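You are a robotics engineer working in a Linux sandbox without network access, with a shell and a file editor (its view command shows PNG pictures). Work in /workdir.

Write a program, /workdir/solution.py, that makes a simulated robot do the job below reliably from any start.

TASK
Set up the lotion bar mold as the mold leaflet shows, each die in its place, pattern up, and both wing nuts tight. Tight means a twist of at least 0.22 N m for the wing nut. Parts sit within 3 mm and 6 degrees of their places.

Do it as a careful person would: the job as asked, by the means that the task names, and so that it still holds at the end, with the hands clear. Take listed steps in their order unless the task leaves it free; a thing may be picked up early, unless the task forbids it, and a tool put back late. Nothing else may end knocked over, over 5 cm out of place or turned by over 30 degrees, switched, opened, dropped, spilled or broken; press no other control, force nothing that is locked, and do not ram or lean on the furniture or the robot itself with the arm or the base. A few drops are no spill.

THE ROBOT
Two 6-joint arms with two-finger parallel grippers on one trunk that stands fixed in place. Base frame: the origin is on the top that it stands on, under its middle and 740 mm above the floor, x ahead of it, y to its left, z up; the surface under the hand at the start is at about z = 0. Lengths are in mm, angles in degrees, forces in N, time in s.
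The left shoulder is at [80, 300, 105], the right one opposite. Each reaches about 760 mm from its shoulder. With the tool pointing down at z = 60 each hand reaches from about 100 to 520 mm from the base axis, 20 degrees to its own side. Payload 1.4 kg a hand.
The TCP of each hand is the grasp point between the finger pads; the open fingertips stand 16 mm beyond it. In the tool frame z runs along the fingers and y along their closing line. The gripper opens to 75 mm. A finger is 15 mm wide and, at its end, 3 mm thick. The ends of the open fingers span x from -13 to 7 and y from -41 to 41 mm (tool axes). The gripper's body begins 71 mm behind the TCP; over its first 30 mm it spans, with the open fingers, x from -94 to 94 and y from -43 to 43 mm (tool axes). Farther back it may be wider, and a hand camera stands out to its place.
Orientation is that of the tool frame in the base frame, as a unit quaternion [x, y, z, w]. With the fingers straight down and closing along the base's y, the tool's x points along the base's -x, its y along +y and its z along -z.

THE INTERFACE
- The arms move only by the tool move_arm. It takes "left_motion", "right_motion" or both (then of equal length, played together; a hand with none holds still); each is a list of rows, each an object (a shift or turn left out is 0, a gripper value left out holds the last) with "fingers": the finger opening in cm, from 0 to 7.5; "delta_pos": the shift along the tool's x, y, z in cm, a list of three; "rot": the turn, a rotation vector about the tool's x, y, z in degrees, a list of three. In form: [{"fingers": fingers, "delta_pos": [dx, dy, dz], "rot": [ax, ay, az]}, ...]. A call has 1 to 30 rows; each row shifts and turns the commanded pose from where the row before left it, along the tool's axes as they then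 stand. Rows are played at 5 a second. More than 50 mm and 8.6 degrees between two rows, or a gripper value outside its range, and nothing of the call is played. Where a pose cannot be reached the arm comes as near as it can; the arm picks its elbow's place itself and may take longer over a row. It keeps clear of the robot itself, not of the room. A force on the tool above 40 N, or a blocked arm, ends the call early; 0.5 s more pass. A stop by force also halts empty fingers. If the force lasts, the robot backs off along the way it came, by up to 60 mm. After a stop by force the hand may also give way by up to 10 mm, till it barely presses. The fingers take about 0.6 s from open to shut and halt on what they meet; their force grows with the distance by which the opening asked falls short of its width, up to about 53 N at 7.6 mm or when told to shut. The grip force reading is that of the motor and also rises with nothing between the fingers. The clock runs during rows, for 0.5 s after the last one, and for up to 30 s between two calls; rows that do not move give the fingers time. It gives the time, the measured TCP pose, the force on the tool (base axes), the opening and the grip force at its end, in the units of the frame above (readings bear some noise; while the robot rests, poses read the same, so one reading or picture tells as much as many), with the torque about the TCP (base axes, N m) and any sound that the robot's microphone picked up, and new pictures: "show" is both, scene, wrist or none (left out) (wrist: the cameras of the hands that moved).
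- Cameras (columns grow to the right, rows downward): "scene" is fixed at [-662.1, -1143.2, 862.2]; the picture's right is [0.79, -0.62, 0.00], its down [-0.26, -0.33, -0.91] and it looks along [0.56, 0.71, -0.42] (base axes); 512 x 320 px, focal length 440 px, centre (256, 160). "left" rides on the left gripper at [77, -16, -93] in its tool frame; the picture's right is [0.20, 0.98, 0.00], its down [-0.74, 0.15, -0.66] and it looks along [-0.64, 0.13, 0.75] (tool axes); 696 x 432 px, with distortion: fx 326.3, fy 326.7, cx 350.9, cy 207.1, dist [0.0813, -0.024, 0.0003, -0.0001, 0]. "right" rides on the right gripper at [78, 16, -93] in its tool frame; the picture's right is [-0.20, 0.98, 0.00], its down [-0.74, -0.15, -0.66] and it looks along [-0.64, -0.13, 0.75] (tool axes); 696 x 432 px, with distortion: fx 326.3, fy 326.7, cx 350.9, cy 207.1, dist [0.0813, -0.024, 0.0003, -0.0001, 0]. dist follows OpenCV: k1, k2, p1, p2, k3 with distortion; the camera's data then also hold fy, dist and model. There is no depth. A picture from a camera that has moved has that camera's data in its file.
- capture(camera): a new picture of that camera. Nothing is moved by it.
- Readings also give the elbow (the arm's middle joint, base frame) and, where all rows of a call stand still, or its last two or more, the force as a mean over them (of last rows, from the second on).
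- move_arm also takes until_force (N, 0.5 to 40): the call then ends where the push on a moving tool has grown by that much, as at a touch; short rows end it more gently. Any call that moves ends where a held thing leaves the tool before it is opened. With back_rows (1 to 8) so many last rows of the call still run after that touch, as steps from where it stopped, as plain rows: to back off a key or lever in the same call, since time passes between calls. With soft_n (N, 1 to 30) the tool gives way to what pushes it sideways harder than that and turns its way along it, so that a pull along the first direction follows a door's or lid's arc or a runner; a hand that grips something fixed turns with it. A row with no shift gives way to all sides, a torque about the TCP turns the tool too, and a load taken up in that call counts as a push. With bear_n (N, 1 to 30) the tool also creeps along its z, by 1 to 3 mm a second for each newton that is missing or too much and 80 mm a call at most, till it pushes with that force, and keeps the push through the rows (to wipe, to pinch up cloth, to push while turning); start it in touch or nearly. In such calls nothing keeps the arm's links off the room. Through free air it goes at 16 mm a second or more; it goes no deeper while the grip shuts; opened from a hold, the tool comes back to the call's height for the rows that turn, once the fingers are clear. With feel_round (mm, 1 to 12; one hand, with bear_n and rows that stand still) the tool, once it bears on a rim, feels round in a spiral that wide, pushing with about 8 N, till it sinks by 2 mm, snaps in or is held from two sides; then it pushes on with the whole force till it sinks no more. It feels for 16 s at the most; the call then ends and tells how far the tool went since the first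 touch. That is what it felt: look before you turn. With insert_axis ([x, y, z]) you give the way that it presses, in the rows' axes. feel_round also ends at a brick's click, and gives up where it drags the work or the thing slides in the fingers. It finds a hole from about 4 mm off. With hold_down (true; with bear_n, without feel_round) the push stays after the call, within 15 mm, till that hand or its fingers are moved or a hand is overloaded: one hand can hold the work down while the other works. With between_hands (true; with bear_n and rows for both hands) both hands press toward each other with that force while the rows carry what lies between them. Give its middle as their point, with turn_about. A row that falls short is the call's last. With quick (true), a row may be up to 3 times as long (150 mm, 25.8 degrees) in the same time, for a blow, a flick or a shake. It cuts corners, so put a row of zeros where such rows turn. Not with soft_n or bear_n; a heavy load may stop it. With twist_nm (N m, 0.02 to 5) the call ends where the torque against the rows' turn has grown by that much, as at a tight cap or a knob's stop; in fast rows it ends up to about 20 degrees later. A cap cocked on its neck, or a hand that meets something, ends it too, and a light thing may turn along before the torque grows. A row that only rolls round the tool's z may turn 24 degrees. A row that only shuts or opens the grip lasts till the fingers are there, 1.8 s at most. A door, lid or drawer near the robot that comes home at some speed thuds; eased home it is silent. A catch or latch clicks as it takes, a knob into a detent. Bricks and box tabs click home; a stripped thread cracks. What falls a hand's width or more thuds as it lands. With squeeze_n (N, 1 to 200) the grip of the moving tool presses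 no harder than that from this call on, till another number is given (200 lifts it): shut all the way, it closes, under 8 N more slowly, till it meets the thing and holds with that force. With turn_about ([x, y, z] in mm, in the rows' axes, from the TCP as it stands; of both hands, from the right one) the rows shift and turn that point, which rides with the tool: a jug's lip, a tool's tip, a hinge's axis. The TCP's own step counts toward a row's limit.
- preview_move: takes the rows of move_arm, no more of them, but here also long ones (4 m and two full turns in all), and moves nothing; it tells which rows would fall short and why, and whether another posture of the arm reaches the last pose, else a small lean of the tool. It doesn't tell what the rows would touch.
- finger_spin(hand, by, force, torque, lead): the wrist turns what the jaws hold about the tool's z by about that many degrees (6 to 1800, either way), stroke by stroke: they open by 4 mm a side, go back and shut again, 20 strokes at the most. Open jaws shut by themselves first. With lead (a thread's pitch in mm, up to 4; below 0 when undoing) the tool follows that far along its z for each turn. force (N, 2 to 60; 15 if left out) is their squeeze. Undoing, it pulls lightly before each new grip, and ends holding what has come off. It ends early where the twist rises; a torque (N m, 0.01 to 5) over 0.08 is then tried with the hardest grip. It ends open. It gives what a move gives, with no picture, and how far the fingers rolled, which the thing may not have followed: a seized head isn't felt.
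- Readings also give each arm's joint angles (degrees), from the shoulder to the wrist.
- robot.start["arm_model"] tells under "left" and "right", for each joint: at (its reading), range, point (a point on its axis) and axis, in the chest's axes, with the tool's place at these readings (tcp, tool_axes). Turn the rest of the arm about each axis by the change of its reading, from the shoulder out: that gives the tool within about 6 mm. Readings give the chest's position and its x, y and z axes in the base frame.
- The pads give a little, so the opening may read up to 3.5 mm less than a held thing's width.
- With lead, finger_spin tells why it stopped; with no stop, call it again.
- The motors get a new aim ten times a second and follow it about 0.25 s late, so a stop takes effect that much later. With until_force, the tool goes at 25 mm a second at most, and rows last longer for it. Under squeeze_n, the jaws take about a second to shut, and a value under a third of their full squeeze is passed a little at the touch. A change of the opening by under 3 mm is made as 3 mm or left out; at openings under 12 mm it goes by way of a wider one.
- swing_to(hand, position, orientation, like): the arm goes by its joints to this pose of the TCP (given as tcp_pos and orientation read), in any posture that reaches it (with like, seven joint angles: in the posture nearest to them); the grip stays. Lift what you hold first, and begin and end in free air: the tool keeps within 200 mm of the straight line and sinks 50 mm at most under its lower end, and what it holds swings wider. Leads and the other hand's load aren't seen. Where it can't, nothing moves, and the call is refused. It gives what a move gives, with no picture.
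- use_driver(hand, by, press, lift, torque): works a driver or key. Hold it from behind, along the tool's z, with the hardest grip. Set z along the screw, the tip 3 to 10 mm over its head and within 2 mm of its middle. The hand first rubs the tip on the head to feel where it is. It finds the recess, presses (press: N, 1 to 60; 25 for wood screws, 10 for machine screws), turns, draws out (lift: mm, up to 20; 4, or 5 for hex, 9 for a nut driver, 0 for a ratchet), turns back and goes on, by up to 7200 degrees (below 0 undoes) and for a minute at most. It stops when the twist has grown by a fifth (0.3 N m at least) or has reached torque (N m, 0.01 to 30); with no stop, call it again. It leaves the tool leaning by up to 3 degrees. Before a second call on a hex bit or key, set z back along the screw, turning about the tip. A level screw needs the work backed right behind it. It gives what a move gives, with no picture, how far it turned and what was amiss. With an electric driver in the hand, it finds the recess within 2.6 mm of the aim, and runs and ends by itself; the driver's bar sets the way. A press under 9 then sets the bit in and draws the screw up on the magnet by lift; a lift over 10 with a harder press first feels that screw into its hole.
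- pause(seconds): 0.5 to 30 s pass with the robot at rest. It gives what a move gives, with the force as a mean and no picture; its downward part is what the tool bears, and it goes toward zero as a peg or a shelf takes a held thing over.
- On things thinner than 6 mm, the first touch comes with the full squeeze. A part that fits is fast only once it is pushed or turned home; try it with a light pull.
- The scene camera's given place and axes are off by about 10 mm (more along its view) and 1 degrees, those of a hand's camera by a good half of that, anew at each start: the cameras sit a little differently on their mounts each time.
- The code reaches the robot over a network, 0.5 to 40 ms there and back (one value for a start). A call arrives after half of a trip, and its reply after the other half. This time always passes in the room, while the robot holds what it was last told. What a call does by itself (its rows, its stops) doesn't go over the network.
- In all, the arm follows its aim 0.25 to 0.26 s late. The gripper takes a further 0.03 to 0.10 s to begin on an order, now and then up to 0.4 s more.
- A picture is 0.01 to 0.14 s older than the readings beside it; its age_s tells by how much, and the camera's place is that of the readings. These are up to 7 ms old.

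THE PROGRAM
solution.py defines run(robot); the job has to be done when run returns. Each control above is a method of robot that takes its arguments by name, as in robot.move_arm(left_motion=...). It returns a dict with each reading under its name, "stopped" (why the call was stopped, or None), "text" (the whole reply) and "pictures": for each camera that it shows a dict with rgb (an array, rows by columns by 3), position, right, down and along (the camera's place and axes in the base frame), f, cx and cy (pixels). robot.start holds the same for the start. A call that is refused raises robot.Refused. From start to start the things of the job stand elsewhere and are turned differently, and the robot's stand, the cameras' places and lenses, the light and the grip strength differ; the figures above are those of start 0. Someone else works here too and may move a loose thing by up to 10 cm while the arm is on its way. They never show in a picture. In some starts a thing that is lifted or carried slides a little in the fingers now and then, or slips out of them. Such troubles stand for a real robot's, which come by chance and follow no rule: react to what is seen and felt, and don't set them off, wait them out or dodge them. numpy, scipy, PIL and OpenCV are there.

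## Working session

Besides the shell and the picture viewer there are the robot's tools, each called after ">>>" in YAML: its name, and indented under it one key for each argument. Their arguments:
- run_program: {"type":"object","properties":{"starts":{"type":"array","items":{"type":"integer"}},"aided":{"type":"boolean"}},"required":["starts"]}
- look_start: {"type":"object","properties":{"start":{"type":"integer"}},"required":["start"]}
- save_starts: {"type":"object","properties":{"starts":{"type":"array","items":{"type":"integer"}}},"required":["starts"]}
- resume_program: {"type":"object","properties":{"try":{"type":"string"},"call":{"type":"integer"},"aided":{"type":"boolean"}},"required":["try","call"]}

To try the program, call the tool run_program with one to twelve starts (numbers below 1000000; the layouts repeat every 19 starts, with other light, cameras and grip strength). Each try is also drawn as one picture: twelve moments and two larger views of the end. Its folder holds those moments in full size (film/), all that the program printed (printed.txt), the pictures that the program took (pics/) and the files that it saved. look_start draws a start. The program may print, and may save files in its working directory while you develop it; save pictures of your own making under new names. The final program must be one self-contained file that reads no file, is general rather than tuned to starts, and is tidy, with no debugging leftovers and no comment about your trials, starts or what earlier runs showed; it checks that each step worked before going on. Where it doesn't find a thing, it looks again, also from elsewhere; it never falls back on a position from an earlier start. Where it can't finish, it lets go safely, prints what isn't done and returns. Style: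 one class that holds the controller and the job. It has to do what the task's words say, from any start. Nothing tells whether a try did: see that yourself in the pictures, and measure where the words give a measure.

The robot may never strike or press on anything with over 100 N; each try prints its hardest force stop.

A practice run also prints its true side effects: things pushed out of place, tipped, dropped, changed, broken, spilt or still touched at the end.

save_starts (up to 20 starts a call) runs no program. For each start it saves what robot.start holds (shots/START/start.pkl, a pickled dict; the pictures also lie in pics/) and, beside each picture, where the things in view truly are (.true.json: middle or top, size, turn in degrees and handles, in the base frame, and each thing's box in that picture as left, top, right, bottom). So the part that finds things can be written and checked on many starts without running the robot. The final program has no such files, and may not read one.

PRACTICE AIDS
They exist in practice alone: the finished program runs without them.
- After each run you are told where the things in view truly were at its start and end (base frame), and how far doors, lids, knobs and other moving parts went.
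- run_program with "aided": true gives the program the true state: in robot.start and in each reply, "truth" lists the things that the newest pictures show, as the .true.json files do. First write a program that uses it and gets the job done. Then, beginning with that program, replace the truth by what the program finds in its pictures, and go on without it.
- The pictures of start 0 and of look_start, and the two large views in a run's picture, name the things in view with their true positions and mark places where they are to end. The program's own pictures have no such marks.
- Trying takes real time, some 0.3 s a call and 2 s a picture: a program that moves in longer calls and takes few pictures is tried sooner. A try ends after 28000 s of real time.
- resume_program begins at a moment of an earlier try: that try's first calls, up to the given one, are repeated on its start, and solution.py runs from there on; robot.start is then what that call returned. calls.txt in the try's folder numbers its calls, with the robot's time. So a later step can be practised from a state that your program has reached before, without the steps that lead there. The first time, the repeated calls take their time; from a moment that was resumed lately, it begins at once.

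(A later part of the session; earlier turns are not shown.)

```bash
cd /workdir && sed -n 330,601p src/e_job.py
```

```text
        return without(view, [thing for thing in self.built() + loose if thing[0].colour == model.colour], 2), loose

    def view_from_above(self, hand, place, height, roll=0):
        azimuth, radius = bearing(hand, place)
        self.travel(hand, self.leaned(hand, polar_pose(hand, azimuth, max(radius - height / 5, 160), height, 0, roll)), OPEN)
        return self.look(hand)

    @staticmethod
    def rest_of(model, T):
        """The way of lying that is nearest to this pose."""
        return max(RESTS[model.kind], key=lambda rest: rest[0] @ T[2, :3])

    def examine(self, hand, model, place, expected):
        """Looks at a fallen part from three sides. Gives its pose, or None, and the parts that stand by."""
        views, others = zip(*(self.sift(hand, self.view_from_above(hand, place, 120, roll), model) for roll in (-75, 0, 75)))
        T = locate(views, model, place)
        if T is not None and model.kind == 'die':
            over = pose(z=DIE_HEIGHT) @ tilt(x=180)
            if abs(T[2, 2]) > 0.6:
                T = T if T[2, 2] > 0 else T @ over
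                T = T @ over if any([shows_pocket(view, T) for view in views]) else T
            elif T[:3, 2] @ expected[:3, 2] < 0:  # on its side it shows neither face
                T = T @ over
        return T, sum(others, [])

    def tumbles(self, hand, model, T, others=()):
        """Ways to grip a part at T and to lay it down again, the best first.

        Each is (turns still needed, grip, width, how it will lie). To turn it, the tool comes in tipped one way
        about the line of the grip, and leaves it tipped the other way.
        """
        now, floor, options = self.rest_of(model, T), apply(T, model.corners)[:, 2].min(), []
        thick = 0 if model is NUT else ((model.corners - model.middle) @ now[0]).max()
        for (axis, height, width), sign, rest, pitch in product(HANDLES[model.kind], (1, -1), RESTS[model.kind], PITCHES):
            across, (up, turns, early), turning = T[:3, :3] @ axis * sign, rest, rest is not now
            if abs(across[2]) > 0.6 or abs(axis @ up) > 0.1 or turning and turns >= now[1]:
                continue
            side = np.cross(Z, across) / norm(across[:2])
            grip = np.eye(4)
            grip[:3, :3] = np.c_[side, across, np.cross(side, across)] @ tilt(y=-pitch)[:3, :3]
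            # The pads take it near the edge that is to become its top.
            spot = apply(T, height * Z + 0.7 * up * ((model.corners - model.middle) @ up).max() * (turning and model is not NUT))
            grip[:3, 3] = spot - 11 * grip[:3, 2]
            lean = np.degrees(np.arctan2(*(T[:3, :3] @ up @ grip[:3, [0, 2]] * [1, -1])))
            early = np.clip(lean, -early, early) * turning
            lie = np.eye(4)
            lie[:3, :3] = (DOWN @ tilt(y=lean - early))[:3, :3] @ grip[:3, :3].T @ T[:3, :3]
            lie[:3, 3] = -lie[:3, :3] @ model.middle * [1, 1, 0] - (model.corners @ lie[2, :3]).min() * Z
            tip = apply(grip, FINGER_SOLIDS[0])[:, 2].min()
            deepest = max(floor + 0.5, spot[2] - 7)
            for depth in np.arange(deepest, max(spot[2] + thick * (not turning) - 4, deepest + 1), 3):
                target = pose(z=depth - tip) @ grip
                if (self.reaches(hand, target, 4) and self.is_over_bare_table(target)
                        and apply(lie @ inv(T) @ target, gripper_points(OPEN))[:, 2].min() > 0
                        and self.is_clear(target, width + 12, 1.5, others)):
                    cost = max(abs(pitch), abs(lean - early)) + 60 * abs(across[2]) + 2 * (depth - deepest)
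                    options.append((turns, cost, inv(T) @ target, width, lie))
                    break
        return [(turns, *rest) for turns, _, *rest in sorted(options, key=lambda option: option[:2])]

    def grab(self, hand, model, T, grip, width):
        """Takes a part that lies anyhow, with the fingertips down on what it lies on. Tells whether it is held."""
        target = T @ grip
        self.travel(hand, self.leaned(hand, pose(z=45) @ target), min(width + 14, OPEN))
        self.straight(hand, pose(z=16) @ target, step=10)
        self.settle(hand, pose(z=16) @ target, 0.7)
        free = self.lag(hand)
        self.straight(hand, pose(z=-18.5) @ self.aimed(hand), step=3)
        state(self, hand, target, 'at stray')
        self.ease_off(hand, free)
        self.set_fingers(hand, 0)
        state(self, hand, target, 'grabbed')
        if abs(self.gap(hand) - width) > 3.5:
            self.release(hand, min(width + 14, OPEN))
            return False
        self.held[hand] = model, inv(pose(z=max(target[2, 3] - self.tool(hand)[2, 3], 0)) @ self.tool(hand)) @ T
        self.straight(hand, pose(z=45) @ self.aimed(hand), step=6)
        self.refit_held(hand, self.look(hand), fresh=True)
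        return True

    def turn_over(self, hand, model, T, others):
        """Moves a fallen part to bare table, turned a step nearer to upright if that can be done. Tells where it is."""
        for turns, grip, width, lie in self.tumbles(hand, model, T, others)[:8]:
            handy = partial(self.is_nearer, model, turns)
            if self.free_spot(hand, model, grip, lie, handy) is not None:
                say('  tumble', turns, (T @ grip)[2, :3], (lie @ grip)[2, :3], lie[2, :3], width)
                return self.set_down(hand, lie, handy) if self.grab(hand, model, T, grip, width) else T
        raise RuntimeError(f'the {model.name} lies where no hand can grip it')

    def recover(self, model):
        """Looks where a part was lost and stands it up again. Gives its pose, or None if it is not there."""
        for _ in range(9):
            place = self.lost
            hand = LEFT if bearing(LEFT, place)[1] < max(410, bearing(RIGHT, place)[1]) else RIGHT
            self.park(OTHER[hand])
            for roll in 0, 70, -70:
                view, loose = self.sift(hand, self.view_from_above(hand, place, 170, roll), model)
                fallen = blobs_on_table(view, model.colour) if model.kind in RESTS else []
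                standing = [T for other, T in loose if other is model]
                if fallen or standing:
                    break
            T = None
            if fallen:
                T, others = self.examine(hand, model, min(fallen, key=partial(apart, place)), place)
            if T is None:
                self.lost = None
                return min(standing, key=partial(apart, place), default=None)
            say('STRAY', self.robot.n, hand, apply(T, model.middle), T[2, :3], truths(self, model.kind))
            self.lost = self.turn_over(hand, model, T, others)
        raise RuntimeError(f'the {model.name} cannot be stood up again')

    def is_nearer(self, model, turns, T):
        """Whether the left hand can go on with a part that is laid down at T."""
        if not turns:
            return self.plan_grip(LEFT, model, level(T, 0)) is not None
        up = T[:3, :3] @ self.rest_of(model, T)[0]
        fallen = pose(*T[:3, 3]) @ exp_pose([0, 0, 0, *np.degrees(np.cross(up, Z))]) @ pose(*-T[:3, 3]) @ T
        fallen[2, 3] -= apply(fallen, model.corners)[:, 2].min()
        return any(option[0] < turns for option in self.tumbles(LEFT, model, fallen))

    # ------------------------------------------------------------ fitting parts

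    def measure(self, seat, trim=np.eye(4)):
        """Where the held part is from its seat, in the plate's axes, and whether the camera showed the plate."""
        view = self.look(LEFT)
        self.refit_held(LEFT, view)
        sure = self.follow_plate(view)
        held = self.in_hand(LEFT, view)[0][1] @ trim
        return log_pose(inv(self.plate @ pose(*seat[:3, 3])) @ held @ pose(yaw=-yaw_of(seat))), sure

    def corrected(self, aim, change):
        """An aim that moves the held part by `change` more, in the plate's axes and about its own origin."""
        origin = pose(*(aim @ self.held[LEFT][1])[:3, 3], yaw_of(self.plate))
        return origin @ exp_pose(change) @ inv(origin) @ aim

    def line_up(self, seat, hover):
        """Brings the held part to `hover` from its seat. Gives the seat, turned as the part is."""
        for attempt in range(3):
            if attempt:
                self.find_plate()
            model, grip = self.held[LEFT]
            way = max(self.ways(model, seat), key=lambda T: joint_margin(self.joints_for(LEFT, T @ inv(grip))))
            if not self.reaches(LEFT, way @ inv(grip), 0):
                break
            seat = inv(self.plate) @ way
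            self.travel(LEFT, self.leaned(LEFT, self.plate @ pose(*hover) @ pose(z=18) @ seat @ inv(grip)))
            for _ in range(2):
                miss, sure = self.measure(seat)
                say('  miss', miss, sure)
                if not sure:
                    break
                self.straight(LEFT, self.corrected(self.aimed(LEFT), [*hover, 0, 0, 0] - miss), step=6)
            else:
                return seat
        raise RuntimeError(f'the {model.name} cannot be brought over its place')

    def touch_rim(self, seat, rim):
        """Rests the held part on the rim beside its seat. That tells its distance better than the camera does.

        Gives the step from the part's pose as it is seen to its true one.
        """
        model, hover, free = self.held[LEFT][0], self.aimed(LEFT), self.lag(LEFT)
        self.straight(LEFT, pose(z=-9) @ hover, step=3)
        view = self.look(LEFT)
        self.refit_held(LEFT, view)
        sure = self.follow_plate(view) and self.lag(LEFT) > free + 2
        seen = self.in_hand(LEFT, view)[0][1]
        resting = self.plate @ level(inv(self.plate) @ seen, seat[2, 3] + rim)
        trim = inv(seen) @ fit(view, altered(model, lowest=-1), resting, [4, 4, 0.02, 1, 12 / model.radius, 2], [6, 4, 3, 2],
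                               colourless=0.45, around=self.built()).pose
        say('  trim', log_pose(trim), self.reply['left_contact_force'][2], round(self.lag(LEFT) - free, 1), sure)
        self.straight(LEFT, pose(z=4) @ hover, pose(z=1) @ hover, step=6)
        return trim if sure and norm(trim[:3, 3]) < 7 else np.eye(4)

    def tap_in(self, seat, goal, trim):
        """Taps the held part on a ledge, aiming at a goal that lies below it, till it passes. Gives its miss."""
        model = self.held[LEFT][0]
        aim = self.corrected(self.aimed(LEFT), goal - self.measure(seat, trim)[0])
        depth = (aim @ self.held[LEFT][1])[2, 3]
        underside = apply(pose(yaw=yaw_of(seat)), model.corners * [1, 1, 0])
        wanted = apply(exp_pose(goal), underside)[:, 2]
        leading = underside[wanted < wanted.min() + 1]
        for dx, dy in TAPS:
            self.straight(LEFT, pose(z=9) @ aim, aim, step=3)
            miss = self.measure(seat, trim)[0]
            left = apply(exp_pose(miss), leading)[:, 2].max() - wanted.min()
            say('  tap', np.array([dx, dy]), miss - goal, round(left, 1), self.reply['left_contact_force'][2])
            if left < TAP_DEPTH - 2:
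                return miss
            self.straight(LEFT, pose(z=9) @ aim)
            aim = self.corrected(aim, (goal + [dx, dy, 0, 0, 0, 0] - miss) * [0.8, 0.8, 0, 0.6, 0.6, 0.8])
            aim[2, 3] += depth - (aim @ self.held[LEFT][1])[2, 3]
        raise RuntimeError(f'the {model.name} does not go into its place')

    def insert(self, model, seat, ledges, aside):
        """Takes the held part past the ledges over its seat, pushes it home and lets go. Gives the seat and the grip."""
        seat = self.line_up(seat, (*aside, ledges[0] + 3))
        free = self.lag(LEFT)
        trim = self.touch_rim(seat, ledges[0]) if any(aside) else np.eye(4)
        # A wall goes in with the end under the camera first, and is slid against the end of its groove.
        near = np.sign(self.tool(LEFT)[:3, 0] @ self.plate[:3, 0])
        slant = np.array([-4 * near, 0, 4.9, 0, 3 * near, 0]) * (model is WALL)
        for ledge in ledges:
            miss = self.tap_in(seat, slant + [0, 0, ledge - TAP_DEPTH, 0, 0, 0], trim)
        if model is WALL:
            slid = self.corrected(self.aimed(LEFT), [3.5 * near - miss[0], 0, 0, 0, 0, 0])
            self.straight(LEFT, slid, self.corrected(slid, -slant * [0, 0, 1, 0, 1, 0]), step=1.5)
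            miss = self.measure(seat, trim)[0]
            say('  slid', miss, self.reply['left_contact_force'])
        for push in (miss[2] + 3, 6, 9):
            self.straight(LEFT, pose(z=self.lag(LEFT) - free - push) @ self.aimed(LEFT), step=5)
            miss = self.measure(seat, trim)[0]
            say('  home', miss, self.reply['left_contact_force'], round(self.lag(LEFT) - free, 1))
            if miss[2] < 1.5:
                break
        if miss[2] > min(ledges[-1] / 2, 5):
            raise RuntimeError(f'the {model.name} sticks on its way in')
        self.ease_off(LEFT, free)
        grip = inv(self.held[LEFT][1])
        self.release(LEFT, GRIPS[model.kind].width + 8)
        return seat, grip

    def wall_lean(self, view, seat):
        """The side to which a wall leans in its groove, along its own y: -1, 1 or else 0."""
        wall = self.plate @ seat
        best = max((fit(view, top_face(WALL), wall @ tilt(x=angle), [1, 1, 1, 2, 0.3, 0.5], [6, 4, 3, 2])
                    for angle in (0, 6, 11, -6, -11)), key=lambda result: result.quality)
        off = apply(inv(wall) @ best.pose, [0, 0, WALL.height])[1]
        say('   lean', round(best.quality, 2), round(off, 1))
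        return np.sign(off) if best.quality > 0.65 and abs(off) > 4 else 0

    def stand_wall_up(self, seat, side):
        """Nudges a leaning wall upright with the shut fingers."""
        pushes = [[way @ pose(0, side * y, WALL.height + 8, turn) @ DOWN for y in (23, 8)]
                  for way in self.ways(WALL, seat) for turn in (0, 180)]
        start, end = max(pushes, key=lambda push: joint_margin(self.joints_for(LEFT, push[0])))
        self.travel(LEFT, pose(z=15) @ start, 0)
        self.settle(LEFT, pose(z=15) @ start, 0.7)
        there = pose(z=-15) @ self.aimed(LEFT)
        self.straight(LEFT, there, end @ inv(start) @ there, there, step=3)

    def is_seated(self, model, seat):
        """Looks whether the part that was just let go of sits in its place, and sets right any wall that leans."""
        station, things = self.aimed(LEFT), self.placed + [(model, seat)]
        walls = [place for other, place in things if other is WALL and model in (WALL, DIVIDER)]
        self.set_fingers(LEFT, OPEN)
        for _ in range(4):
            view = self.look(LEFT)
            self.follow_plate(without(view, [(model, self.plate @ seat)]))
            leaning = [(wall, side) for wall in walls if (side := self.wall_lean(view, wall))]
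            if not leaning:
                break
            say('LEANING', self.robot.n)
            self.stand_wall_up(*leaning[0])
            self.travel(LEFT, station, OPEN)
        fitted = fit(view, top_face(model), self.plate @ seat, [1, 1, 3, 1, 1, 1], [12, 8, 4, 3, 2, 2])
        miss = log_pose(inv(self.plate @ seat) @ fitted.pose)
        say('  seated', round(fitted.quality, 2), round(fitted.seen, 2), miss)
        return not leaning and fitted.quality > 0.5 and self.is_home(model, miss)

    @staticmethod
    def is_home(model, miss):
        """Whether a part with this miss from its seat is down in it."""
        return norm(miss[:2]) < 2.5 and apply(exp_pose(miss), model.corners * [1, 1, 0])[:, 2].max() < 3

    def steps(self, colours):
        """The parts in the leaflet's order: model, seat, heights of the ledges over it, and where the rim is felt."""
        return ([(DIES[colour], pose(x), [BOSS_HEIGHT], (0, 3)) for colour, x in zip(colours, BOSS_X)]
                + [(WALL, pose(0, side * GROOVE_Y, -GROOVE_DEPTH, 90 + 90 * side), [GROOVE_DEPTH], (0, 3 * side)) for side in (-1, 1)]
                + [(DIVIDER, pose(x, yaw=90), [DIVIDER.height], (-6 * np.sign(x), 0)) for x in SLOT_X]
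                + [(FRAME, pose(z=DIVIDER.height), [STUD_HEIGHT - DIVIDER.height, FRAME.height], (0, 0))]
                + [(NUT, pose(x, 0, THREAD_TOP, 90), [STUD_HEIGHT - THREAD_TOP], (0, 0)) for x in (-STUD_X, STUD_X)])
```

```bash
cd /workdir && cat src/f_nut.py src/g_run.py src/z_end.py build.sh dev/hook.py dev/x1.py dev/x3.py
```

```text
    # ------------------------------------------------------------ the wing nuts

    def roll(self, angle, step, lead=0.0, **options):
        """Turns the left tool about its own z by `step` degrees a row, advancing by `lead` for each turn."""
        start = self.aimed(LEFT)
        path = [start @ pose(z=lead * part / 360, yaw=part) for part in np.linspace(0, angle, int(abs(angle) / step) + 2)[1:]]
        return self.play(LEFT, [motor_pose(LEFT, T, self.errors[LEFT]) for T in path], **options)

    def stroke(self, T, sense=1):
        """How far the left wrist can screw in (or out, for a sense of -1) from this pose, up to half a turn."""
        return next((angle - 10 for angle in range(-10, 181, 10) if not self.reaches(LEFT, T @ pose(yaw=sense * angle), 4)), 180)

    def twist(self):
        return self.reply['left_ft_torque'][2]

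    def take_nut(self, index, sense=1):
        """Shuts the fingers on a nut on its stud, with the wrist wound back. Gives its height over the frame."""
        for attempt in range(6):
            if attempt > 2:
                self.find_plate()
            guess = max(self.ways(NUT, self.placed[index][1]), key=lambda T: self.stroke(T @ HUB_GRIP, sense))
            here, target = self.aimed(LEFT), level(guess) @ HUB_GRIP
            far = apart(here, target) > 8 or here[2, 3] > target[2, 3] + 15
            if far:
                self.travel(LEFT, self.leaned(LEFT, pose(z=25) @ target), CLEAR_OF_WINGS)
            else:
                back = self.joints_for(LEFT, here)[5] - self.joints_for(LEFT, target)[5]
                self.roll(back + wrap(yaw_of(here) - yaw_of(target) - back), 20, quick=True)
            view = self.look(LEFT)
            before = self.plate
            self.follow_plate(view)
            guess = level(self.plate @ inv(before) @ guess)
            fitted = max((fit(view, NUT, guess @ pose(yaw=turn), [3, 3, 2, 0.7, 0.7, 15], [16, 12, 8, 4, 3, 2, 2])
                          for turn in (0, 25, -25)), key=lambda result: result.quality)
            say('  nut', round(fitted.quality, 2), (inv(self.plate) @ fitted.pose)[:3, 3], log_pose(inv(guess) @ fitted.pose)[[2, 5]], [t for t in truths(self, 'nut') if t[0][2] > 40])
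            if fitted.quality < 0.45:
                continue
            seat = inv(self.plate) @ fitted.pose
            self.placed[index] = NUT, pose(*self.placed[index][1][:2, 3], seat[2, 3], yaw_of(seat))
            target = level(fitted.pose) @ HUB_GRIP
            if not self.reaches(LEFT, target, 3):
                continue
            if far:
                self.straight(LEFT, target, step=8)
            self.settle(LEFT, target, 0.8)
            self.set_fingers(LEFT, 0)
            if abs(self.gap(LEFT) - GRIPS['nut'].width) < 3:
                return seat[2, 3] - FRAME_TOP
            self.set_fingers(LEFT, CLEAR_OF_WINGS)
        raise RuntimeError('a wing nut cannot be gripped on its stud')

    def turn_nut(self, index, angle, step, lead=THREAD_PITCH, **options):
        """Screws the gripped nut in, or out for an angle below 0. Tells whether it went all the way."""
        before = yaw_of(self.tool(LEFT))
        done = self.roll(angle, step, lead, **options)
        self.placed[index] = NUT, self.placed[index][1] @ pose(yaw=yaw_of(self.tool(LEFT)) - before)
        say('  turned', round(angle, 1), round(wrap(before - yaw_of(self.tool(LEFT))), 1), self.twist(), self.gap(LEFT), [(t[0][2], t[1]) for t in truths(self, 'nut')], [t[3] for t in truths(self, 'frame')], [t[1] for t in truths(self, 'plate')])
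        return done

    def run_down(self, index):
        """Spins a nut down till it is a little above the frame, which one nut alone would tip up."""
        for _ in range(24):
            height = self.take_nut(index)
            if height > 3.2:
                angle = min(self.stroke(self.aimed(LEFT)), (height - 2.6) * 360 / THREAD_PITCH)
                press = 4 if height > 7 else 0  # helps it into the thread
                self.turn_nut(index, angle, 20, THREAD_PITCH + press, quick=True, twist_nm=0.35)
            self.set_fingers(LEFT, CLEAR_OF_WINGS)
            if height <= 3.2:
                return
        raise RuntimeError('a wing nut does not run down its thread')

    def screw_in(self, index):
        """Turns a nut in slowly till it resists, and keeps hold of it."""
        for _ in range(10):
            self.take_nut(index)
            if not self.turn_nut(index, self.stroke(self.aimed(LEFT)), 3, twist_nm=0.35):
                return
            self.set_fingers(LEFT, CLEAR_OF_WINGS)
        raise RuntimeError('a wing nut does not come to rest')

    def back_off(self, index, angle):
        """Undoes a nut by this angle. At each grip the fingers first slide round the hub till they meet the wings."""
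        while angle > 0:
            self.set_fingers(LEFT, CLEAR_OF_WINGS)
            self.take_nut(index, -1)
            turn = min(angle + WING_PLAY, self.stroke(self.aimed(LEFT), -1))
            self.turn_nut(index, -turn, 6)
            angle -= max(turn - WING_PLAY, 10)
        self.set_fingers(LEFT, CLEAR_OF_WINGS)

    def tighten(self, index):
        """Screws a nut in, then winds up the wrist step by step till it bears a firm twist at rest."""
        for _ in range(4):
            self.screw_in(index)
            twists = [0]
            for _ in range(min(25, self.stroke(self.aimed(LEFT)) // 2)):
                self.turn_nut(index, 1.5, 2)
                twists.append(self.twist())
                if twists[-1] > FULL_TWIST or sum(twist > FIRM_TWIST for twist in twists) > 7:
                    break
            self.set_fingers(LEFT, CLEAR_OF_WINGS)
            if twists[-1] > FIRM_TWIST:
                return
        raise RuntimeError('a wing nut does not get tight')

    def clamp(self):
        """Tightens the nuts by turns. The frame rocks on the walls, so it is levelled first."""
        first, second = (index for index, (model, _) in enumerate(self.placed) if model is NUT)
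        self.screw_in(second)
        self.back_off(second, 110)
        for index in first, second, first:
            say('TIGHTEN', index)
            self.tighten(index)

    # ------------------------------------------------------------ the whole job

    def put_in(self, model, seat, ledges, aside):
        """Fetches a part and seats it, starting over if it is lost or will not go in."""
        for attempts_left in range(5, -1, -1):
            try:
                if not self.held[LEFT]:
                    self.set_plate()
                    self.fetch(model, seat)
                checkpoint(self, f'got{len(self.placed)}', False)
                turned, grip = self.insert(model, seat, ledges, aside)
                if self.is_seated(model, turned):
                    self.placed.append((model, turned))
                    return
                if not self.grab(LEFT, model, self.plate @ turned, grip, GRIPS[model.kind].width):
                    self.lost = self.plate @ turned
                raise RuntimeError(f'the {model.name} does not sit in its place')
            except RuntimeError as error:
                say('TROUBLE', self.robot.n, error)
                if not attempts_left:
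                    raise
                if self.held[RIGHT] or attempts_left % 2 == 0:
                    self.let_go()
                self.find_plate()

    def let_go(self):
        """Empties both hands: on bare table if there is room, or else gently on whatever is below."""
        for hand in RIGHT, LEFT:
            with suppress(RuntimeError):
                if self.held[hand]:
                    self.lost = self.set_down(hand)
            with suppress(RuntimeError):
                if self.held[hand]:
                    self.straight(hand, pose(z=5 - self.aimed(hand)[2, 3]) @ self.aimed(hand), step=5, until_force=10)
                    self.lost = self.tool(hand)
                    self.release(hand, min(self.gap(hand) + 10, OPEN))
        self.park(RIGHT)

    def withdraw(self):
        """Takes both hands clear of the work."""
        for hand in RIGHT, LEFT:
            with suppress(RuntimeError, self.robot.Refused):
                self.let_go()
                self.park(hand)

    def run(self):
        try:
            self.get_bearings()
            colours = self.read_leaflet()
            say('ORDER', colours)
            self.surveys = {hand: [] for hand in OTHER}
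            for step in self.steps(colours):
                checkpoint(self, f'at{len(self.placed)}', False); say('=====', step[0].name)
                self.put_in(*step)
                if step[0] is NUT:
                    self.run_down(len(self.placed) - 1)
            checkpoint(self, 'clamp', False)
            self.clamp()
            print('The mold is set up and both wing nuts are tight.')
        except (RuntimeError, self.robot.Refused) as error:
            missing = [model.name for model, *_ in self.steps(DIES)[len(self.placed):]]
            print(f'Not done: {error}. Not in place: {", ".join(missing) or "nothing"}. The wing nuts are not tight.')
        self.withdraw()


def run(robot):
    MoldJob(robot).run()
#!/bin/sh
cd /workdir; if [ -n "$1" ]; then cat src/[a-y]_*.py dev/hook.py "$@" > solution.py; else cat src/[a-z]_*.py > solution.py; fi; python3 -c "import solution"

# ======== dev hooks
import pickle as _pk, time as _time
class Tap:
    """logs every call and reply"""
    def __init__(s, robot):
        s._r = robot; s.start = robot.start; s.Refused = robot.Refused; s.n = 0; s.tag = ''; s.extra = None; s.truth = []
        s.f = open('log.pk', 'wb'); s.put('start', {}, robot.start)
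    def put(s, name, kw, rep):
        d = {k: v for k, v in rep.items() if k not in ('pictures', 'arm_model')}
        d['pictures'] = {c: {**p, 'rgb': cv2.imencode('.png', p['rgb'])[1]} for c, p in rep.get('pictures', {}).items() if c != 'scene'}
        d.update(call=name, kw=kw, n=s.n, tag=s.tag); _pk.dump(d, s.f); s.f.flush()
    def __getattr__(s, name):
        def f(**kw):
            rep = getattr(s._r, name)(**kw); s.n += 1; s.truth = rep.get('truth', getattr(s, 'truth', []) if 'truth' in vars(s) else []); s.put(name, kw, rep); return rep
        return f

import glob as _glob, os as _os, traceback as _tb
np.set_printoptions(suppress=True, linewidth=200, precision=2)
_LOG = open('dev.txt', 'a') if _os.path.basename(_os.getcwd()) not in ('dev', 'workdir', 'src') else None
def say(*a):
    print(*a, file=_LOG, flush=True)
def _models():
    return {m.name: m for m in [PLATE, WALL, FRAME, DIVIDER, NUT, STUDS, *DIES.values()]}
class _P(_pk.Pickler):
    def persistent_id(s, o):
        return o.name if isinstance(o, SimpleNamespace) and hasattr(o, 'solids') else None
class _U(_pk.Unpickler):
    def persistent_load(s, n): return _models()[n]
def checkpoint(job, name, keep_views=True):
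    d = {k: v for k, v in vars(job).items() if k not in ('robot', 'reply')}
    for h in d['surveys']:
        for v in d['surveys'][h]: v.members = {}
    if not keep_views: d['surveys'] = {h: [] for h in d['surveys']}
    _P(open(f'ck_{job.robot.n}_{name}.pkl', 'wb')).dump((job.robot.n, d)); say('CHECKPOINT', job.robot.n, name, 't', job.reply['time'])
def restore(robot, path):
    job = MoldJob.__new__(MoldJob); job.robot = robot; robot.n, d = _U(open(_glob.glob('/workdir/runs/' + path)[0], 'rb')).load(); job.lost = None; vars(job).update(d)
    job.reply = robot.pause(seconds=0.5)
    for h in job.aim:
        d = log_pose(inv(job.aim[h]) @ read_tool(job.reply, h))
        if norm(d[3:]) > 3 or norm(d[:3]) > 8: job.aim[h] = read_tool(job.reply, h); say('aim reset', h, d)
    return job
def truths(job, name):
    return [(t['centre'], t['yaw'], t['tilt'], t['foot_top_z']) for t in job.robot.truth if name in t['name']]
def state(job, h, T=None, note=''):
    r = job.reply; t = job.tool(h)
    say(note, 'n', job.robot.n, 'pos', t[:3, 3], 'lag', (log_pose(inv(T) @ t) if T is not None else log_pose(inv(job.aimed(h)) @ t)), 'F', np.array(r[h + '_contact_force']), 'M', np.array(r[h + '_ft_torque']), 'gap', r[h + '_finger_gap'], r[h + '_grip_force'], r['stopped'] or '')
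def guarded(f):
    def run(robot):
        try: f(Tap(robot))
        except Exception: say(_tb.format_exc()); print('FAILED')
    return run
def draw(view, things, name, sc=2, crop=None):
    im = cv2.resize((255 * np.clip(view.light, 0, 1) ** .42).astype(np.uint8), None, fx=sc, fy=sc, interpolation=cv2.INTER_CUBIC)
    for m, T in things:
        S = inv(view.camera) @ T
        for a in project(view, apply(S, outline(m, inv(S)[:3, 3], True)[0])):
            x, y = np.round((a + .5) * sc - .5).astype(int)
            if x >= 0 and y >= 0: im[y:y + 2, x:x + 2] = (255, 0, 255)
    cv2.imwrite(name + '.png', im[::-1, ::-1, ::-1])
_look = MoldJob.look
def _snap_look(job, hand):
    view = _look(job, hand); view.n = job.robot.n
    if _LOG:
        d = {k: v for k, v in vars(job).items() if k in ('held', 'plate', 'placed', 'errors', 'mount', 'cast', 'nominal', 'aim')}
        d['reply'] = {k: v for k, v in job.reply.items() if k not in ('pictures', 'arm_model')}
        with open('snap.pk', 'ab') as f: _P(f).dump((job.robot.n, hand, d))
    return view
MoldJob.look = _snap_look
@guarded
def run(robot):
    MoldJob(robot).run()
@guarded
def run(robot):
    job = restore(robot, '033_start24/ck_*_at0.pkl'); job.set_plate()
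    steps = job.steps(('yellow', 'pink', 'green'))
    for step in steps[0], steps[5], steps[10]:
        model, seat = step[:2]
        say('=====', model.name); job.fetch(model, seat)
        for where in 'table', 'plate':
            try:
                if where == 'table': job.travel(LEFT, polar_pose(LEFT, -68, 250, 75, 60))
                else: job.travel(LEFT, job.plate @ pose(-40, 10, 75) @ seat @ inv(job.held[LEFT][1]))
                job.held[LEFT] = None; job.set_fingers(LEFT, 75); robot.pause(seconds=1); job.lost = job.tool(LEFT)
                say('DROPPED', where, robot.n, truths(job, model.kind)); checkpoint(job, 'drop', False)
                job.find_plate(); job.fetch(model, seat); say('FETCHED', robot.n)
            except RuntimeError as e:
                say('ERROR', robot.n, e); job.let_go(); job.lost = None; break
        if job.held[LEFT]:
            job.travel(LEFT, pose(130, 480, 0, 30) @ pose(0, 50 * (model is NUT) - 50 * (model is DIVIDER)) @ inv(job.held[LEFT][1])); job.release(LEFT, 60)
```

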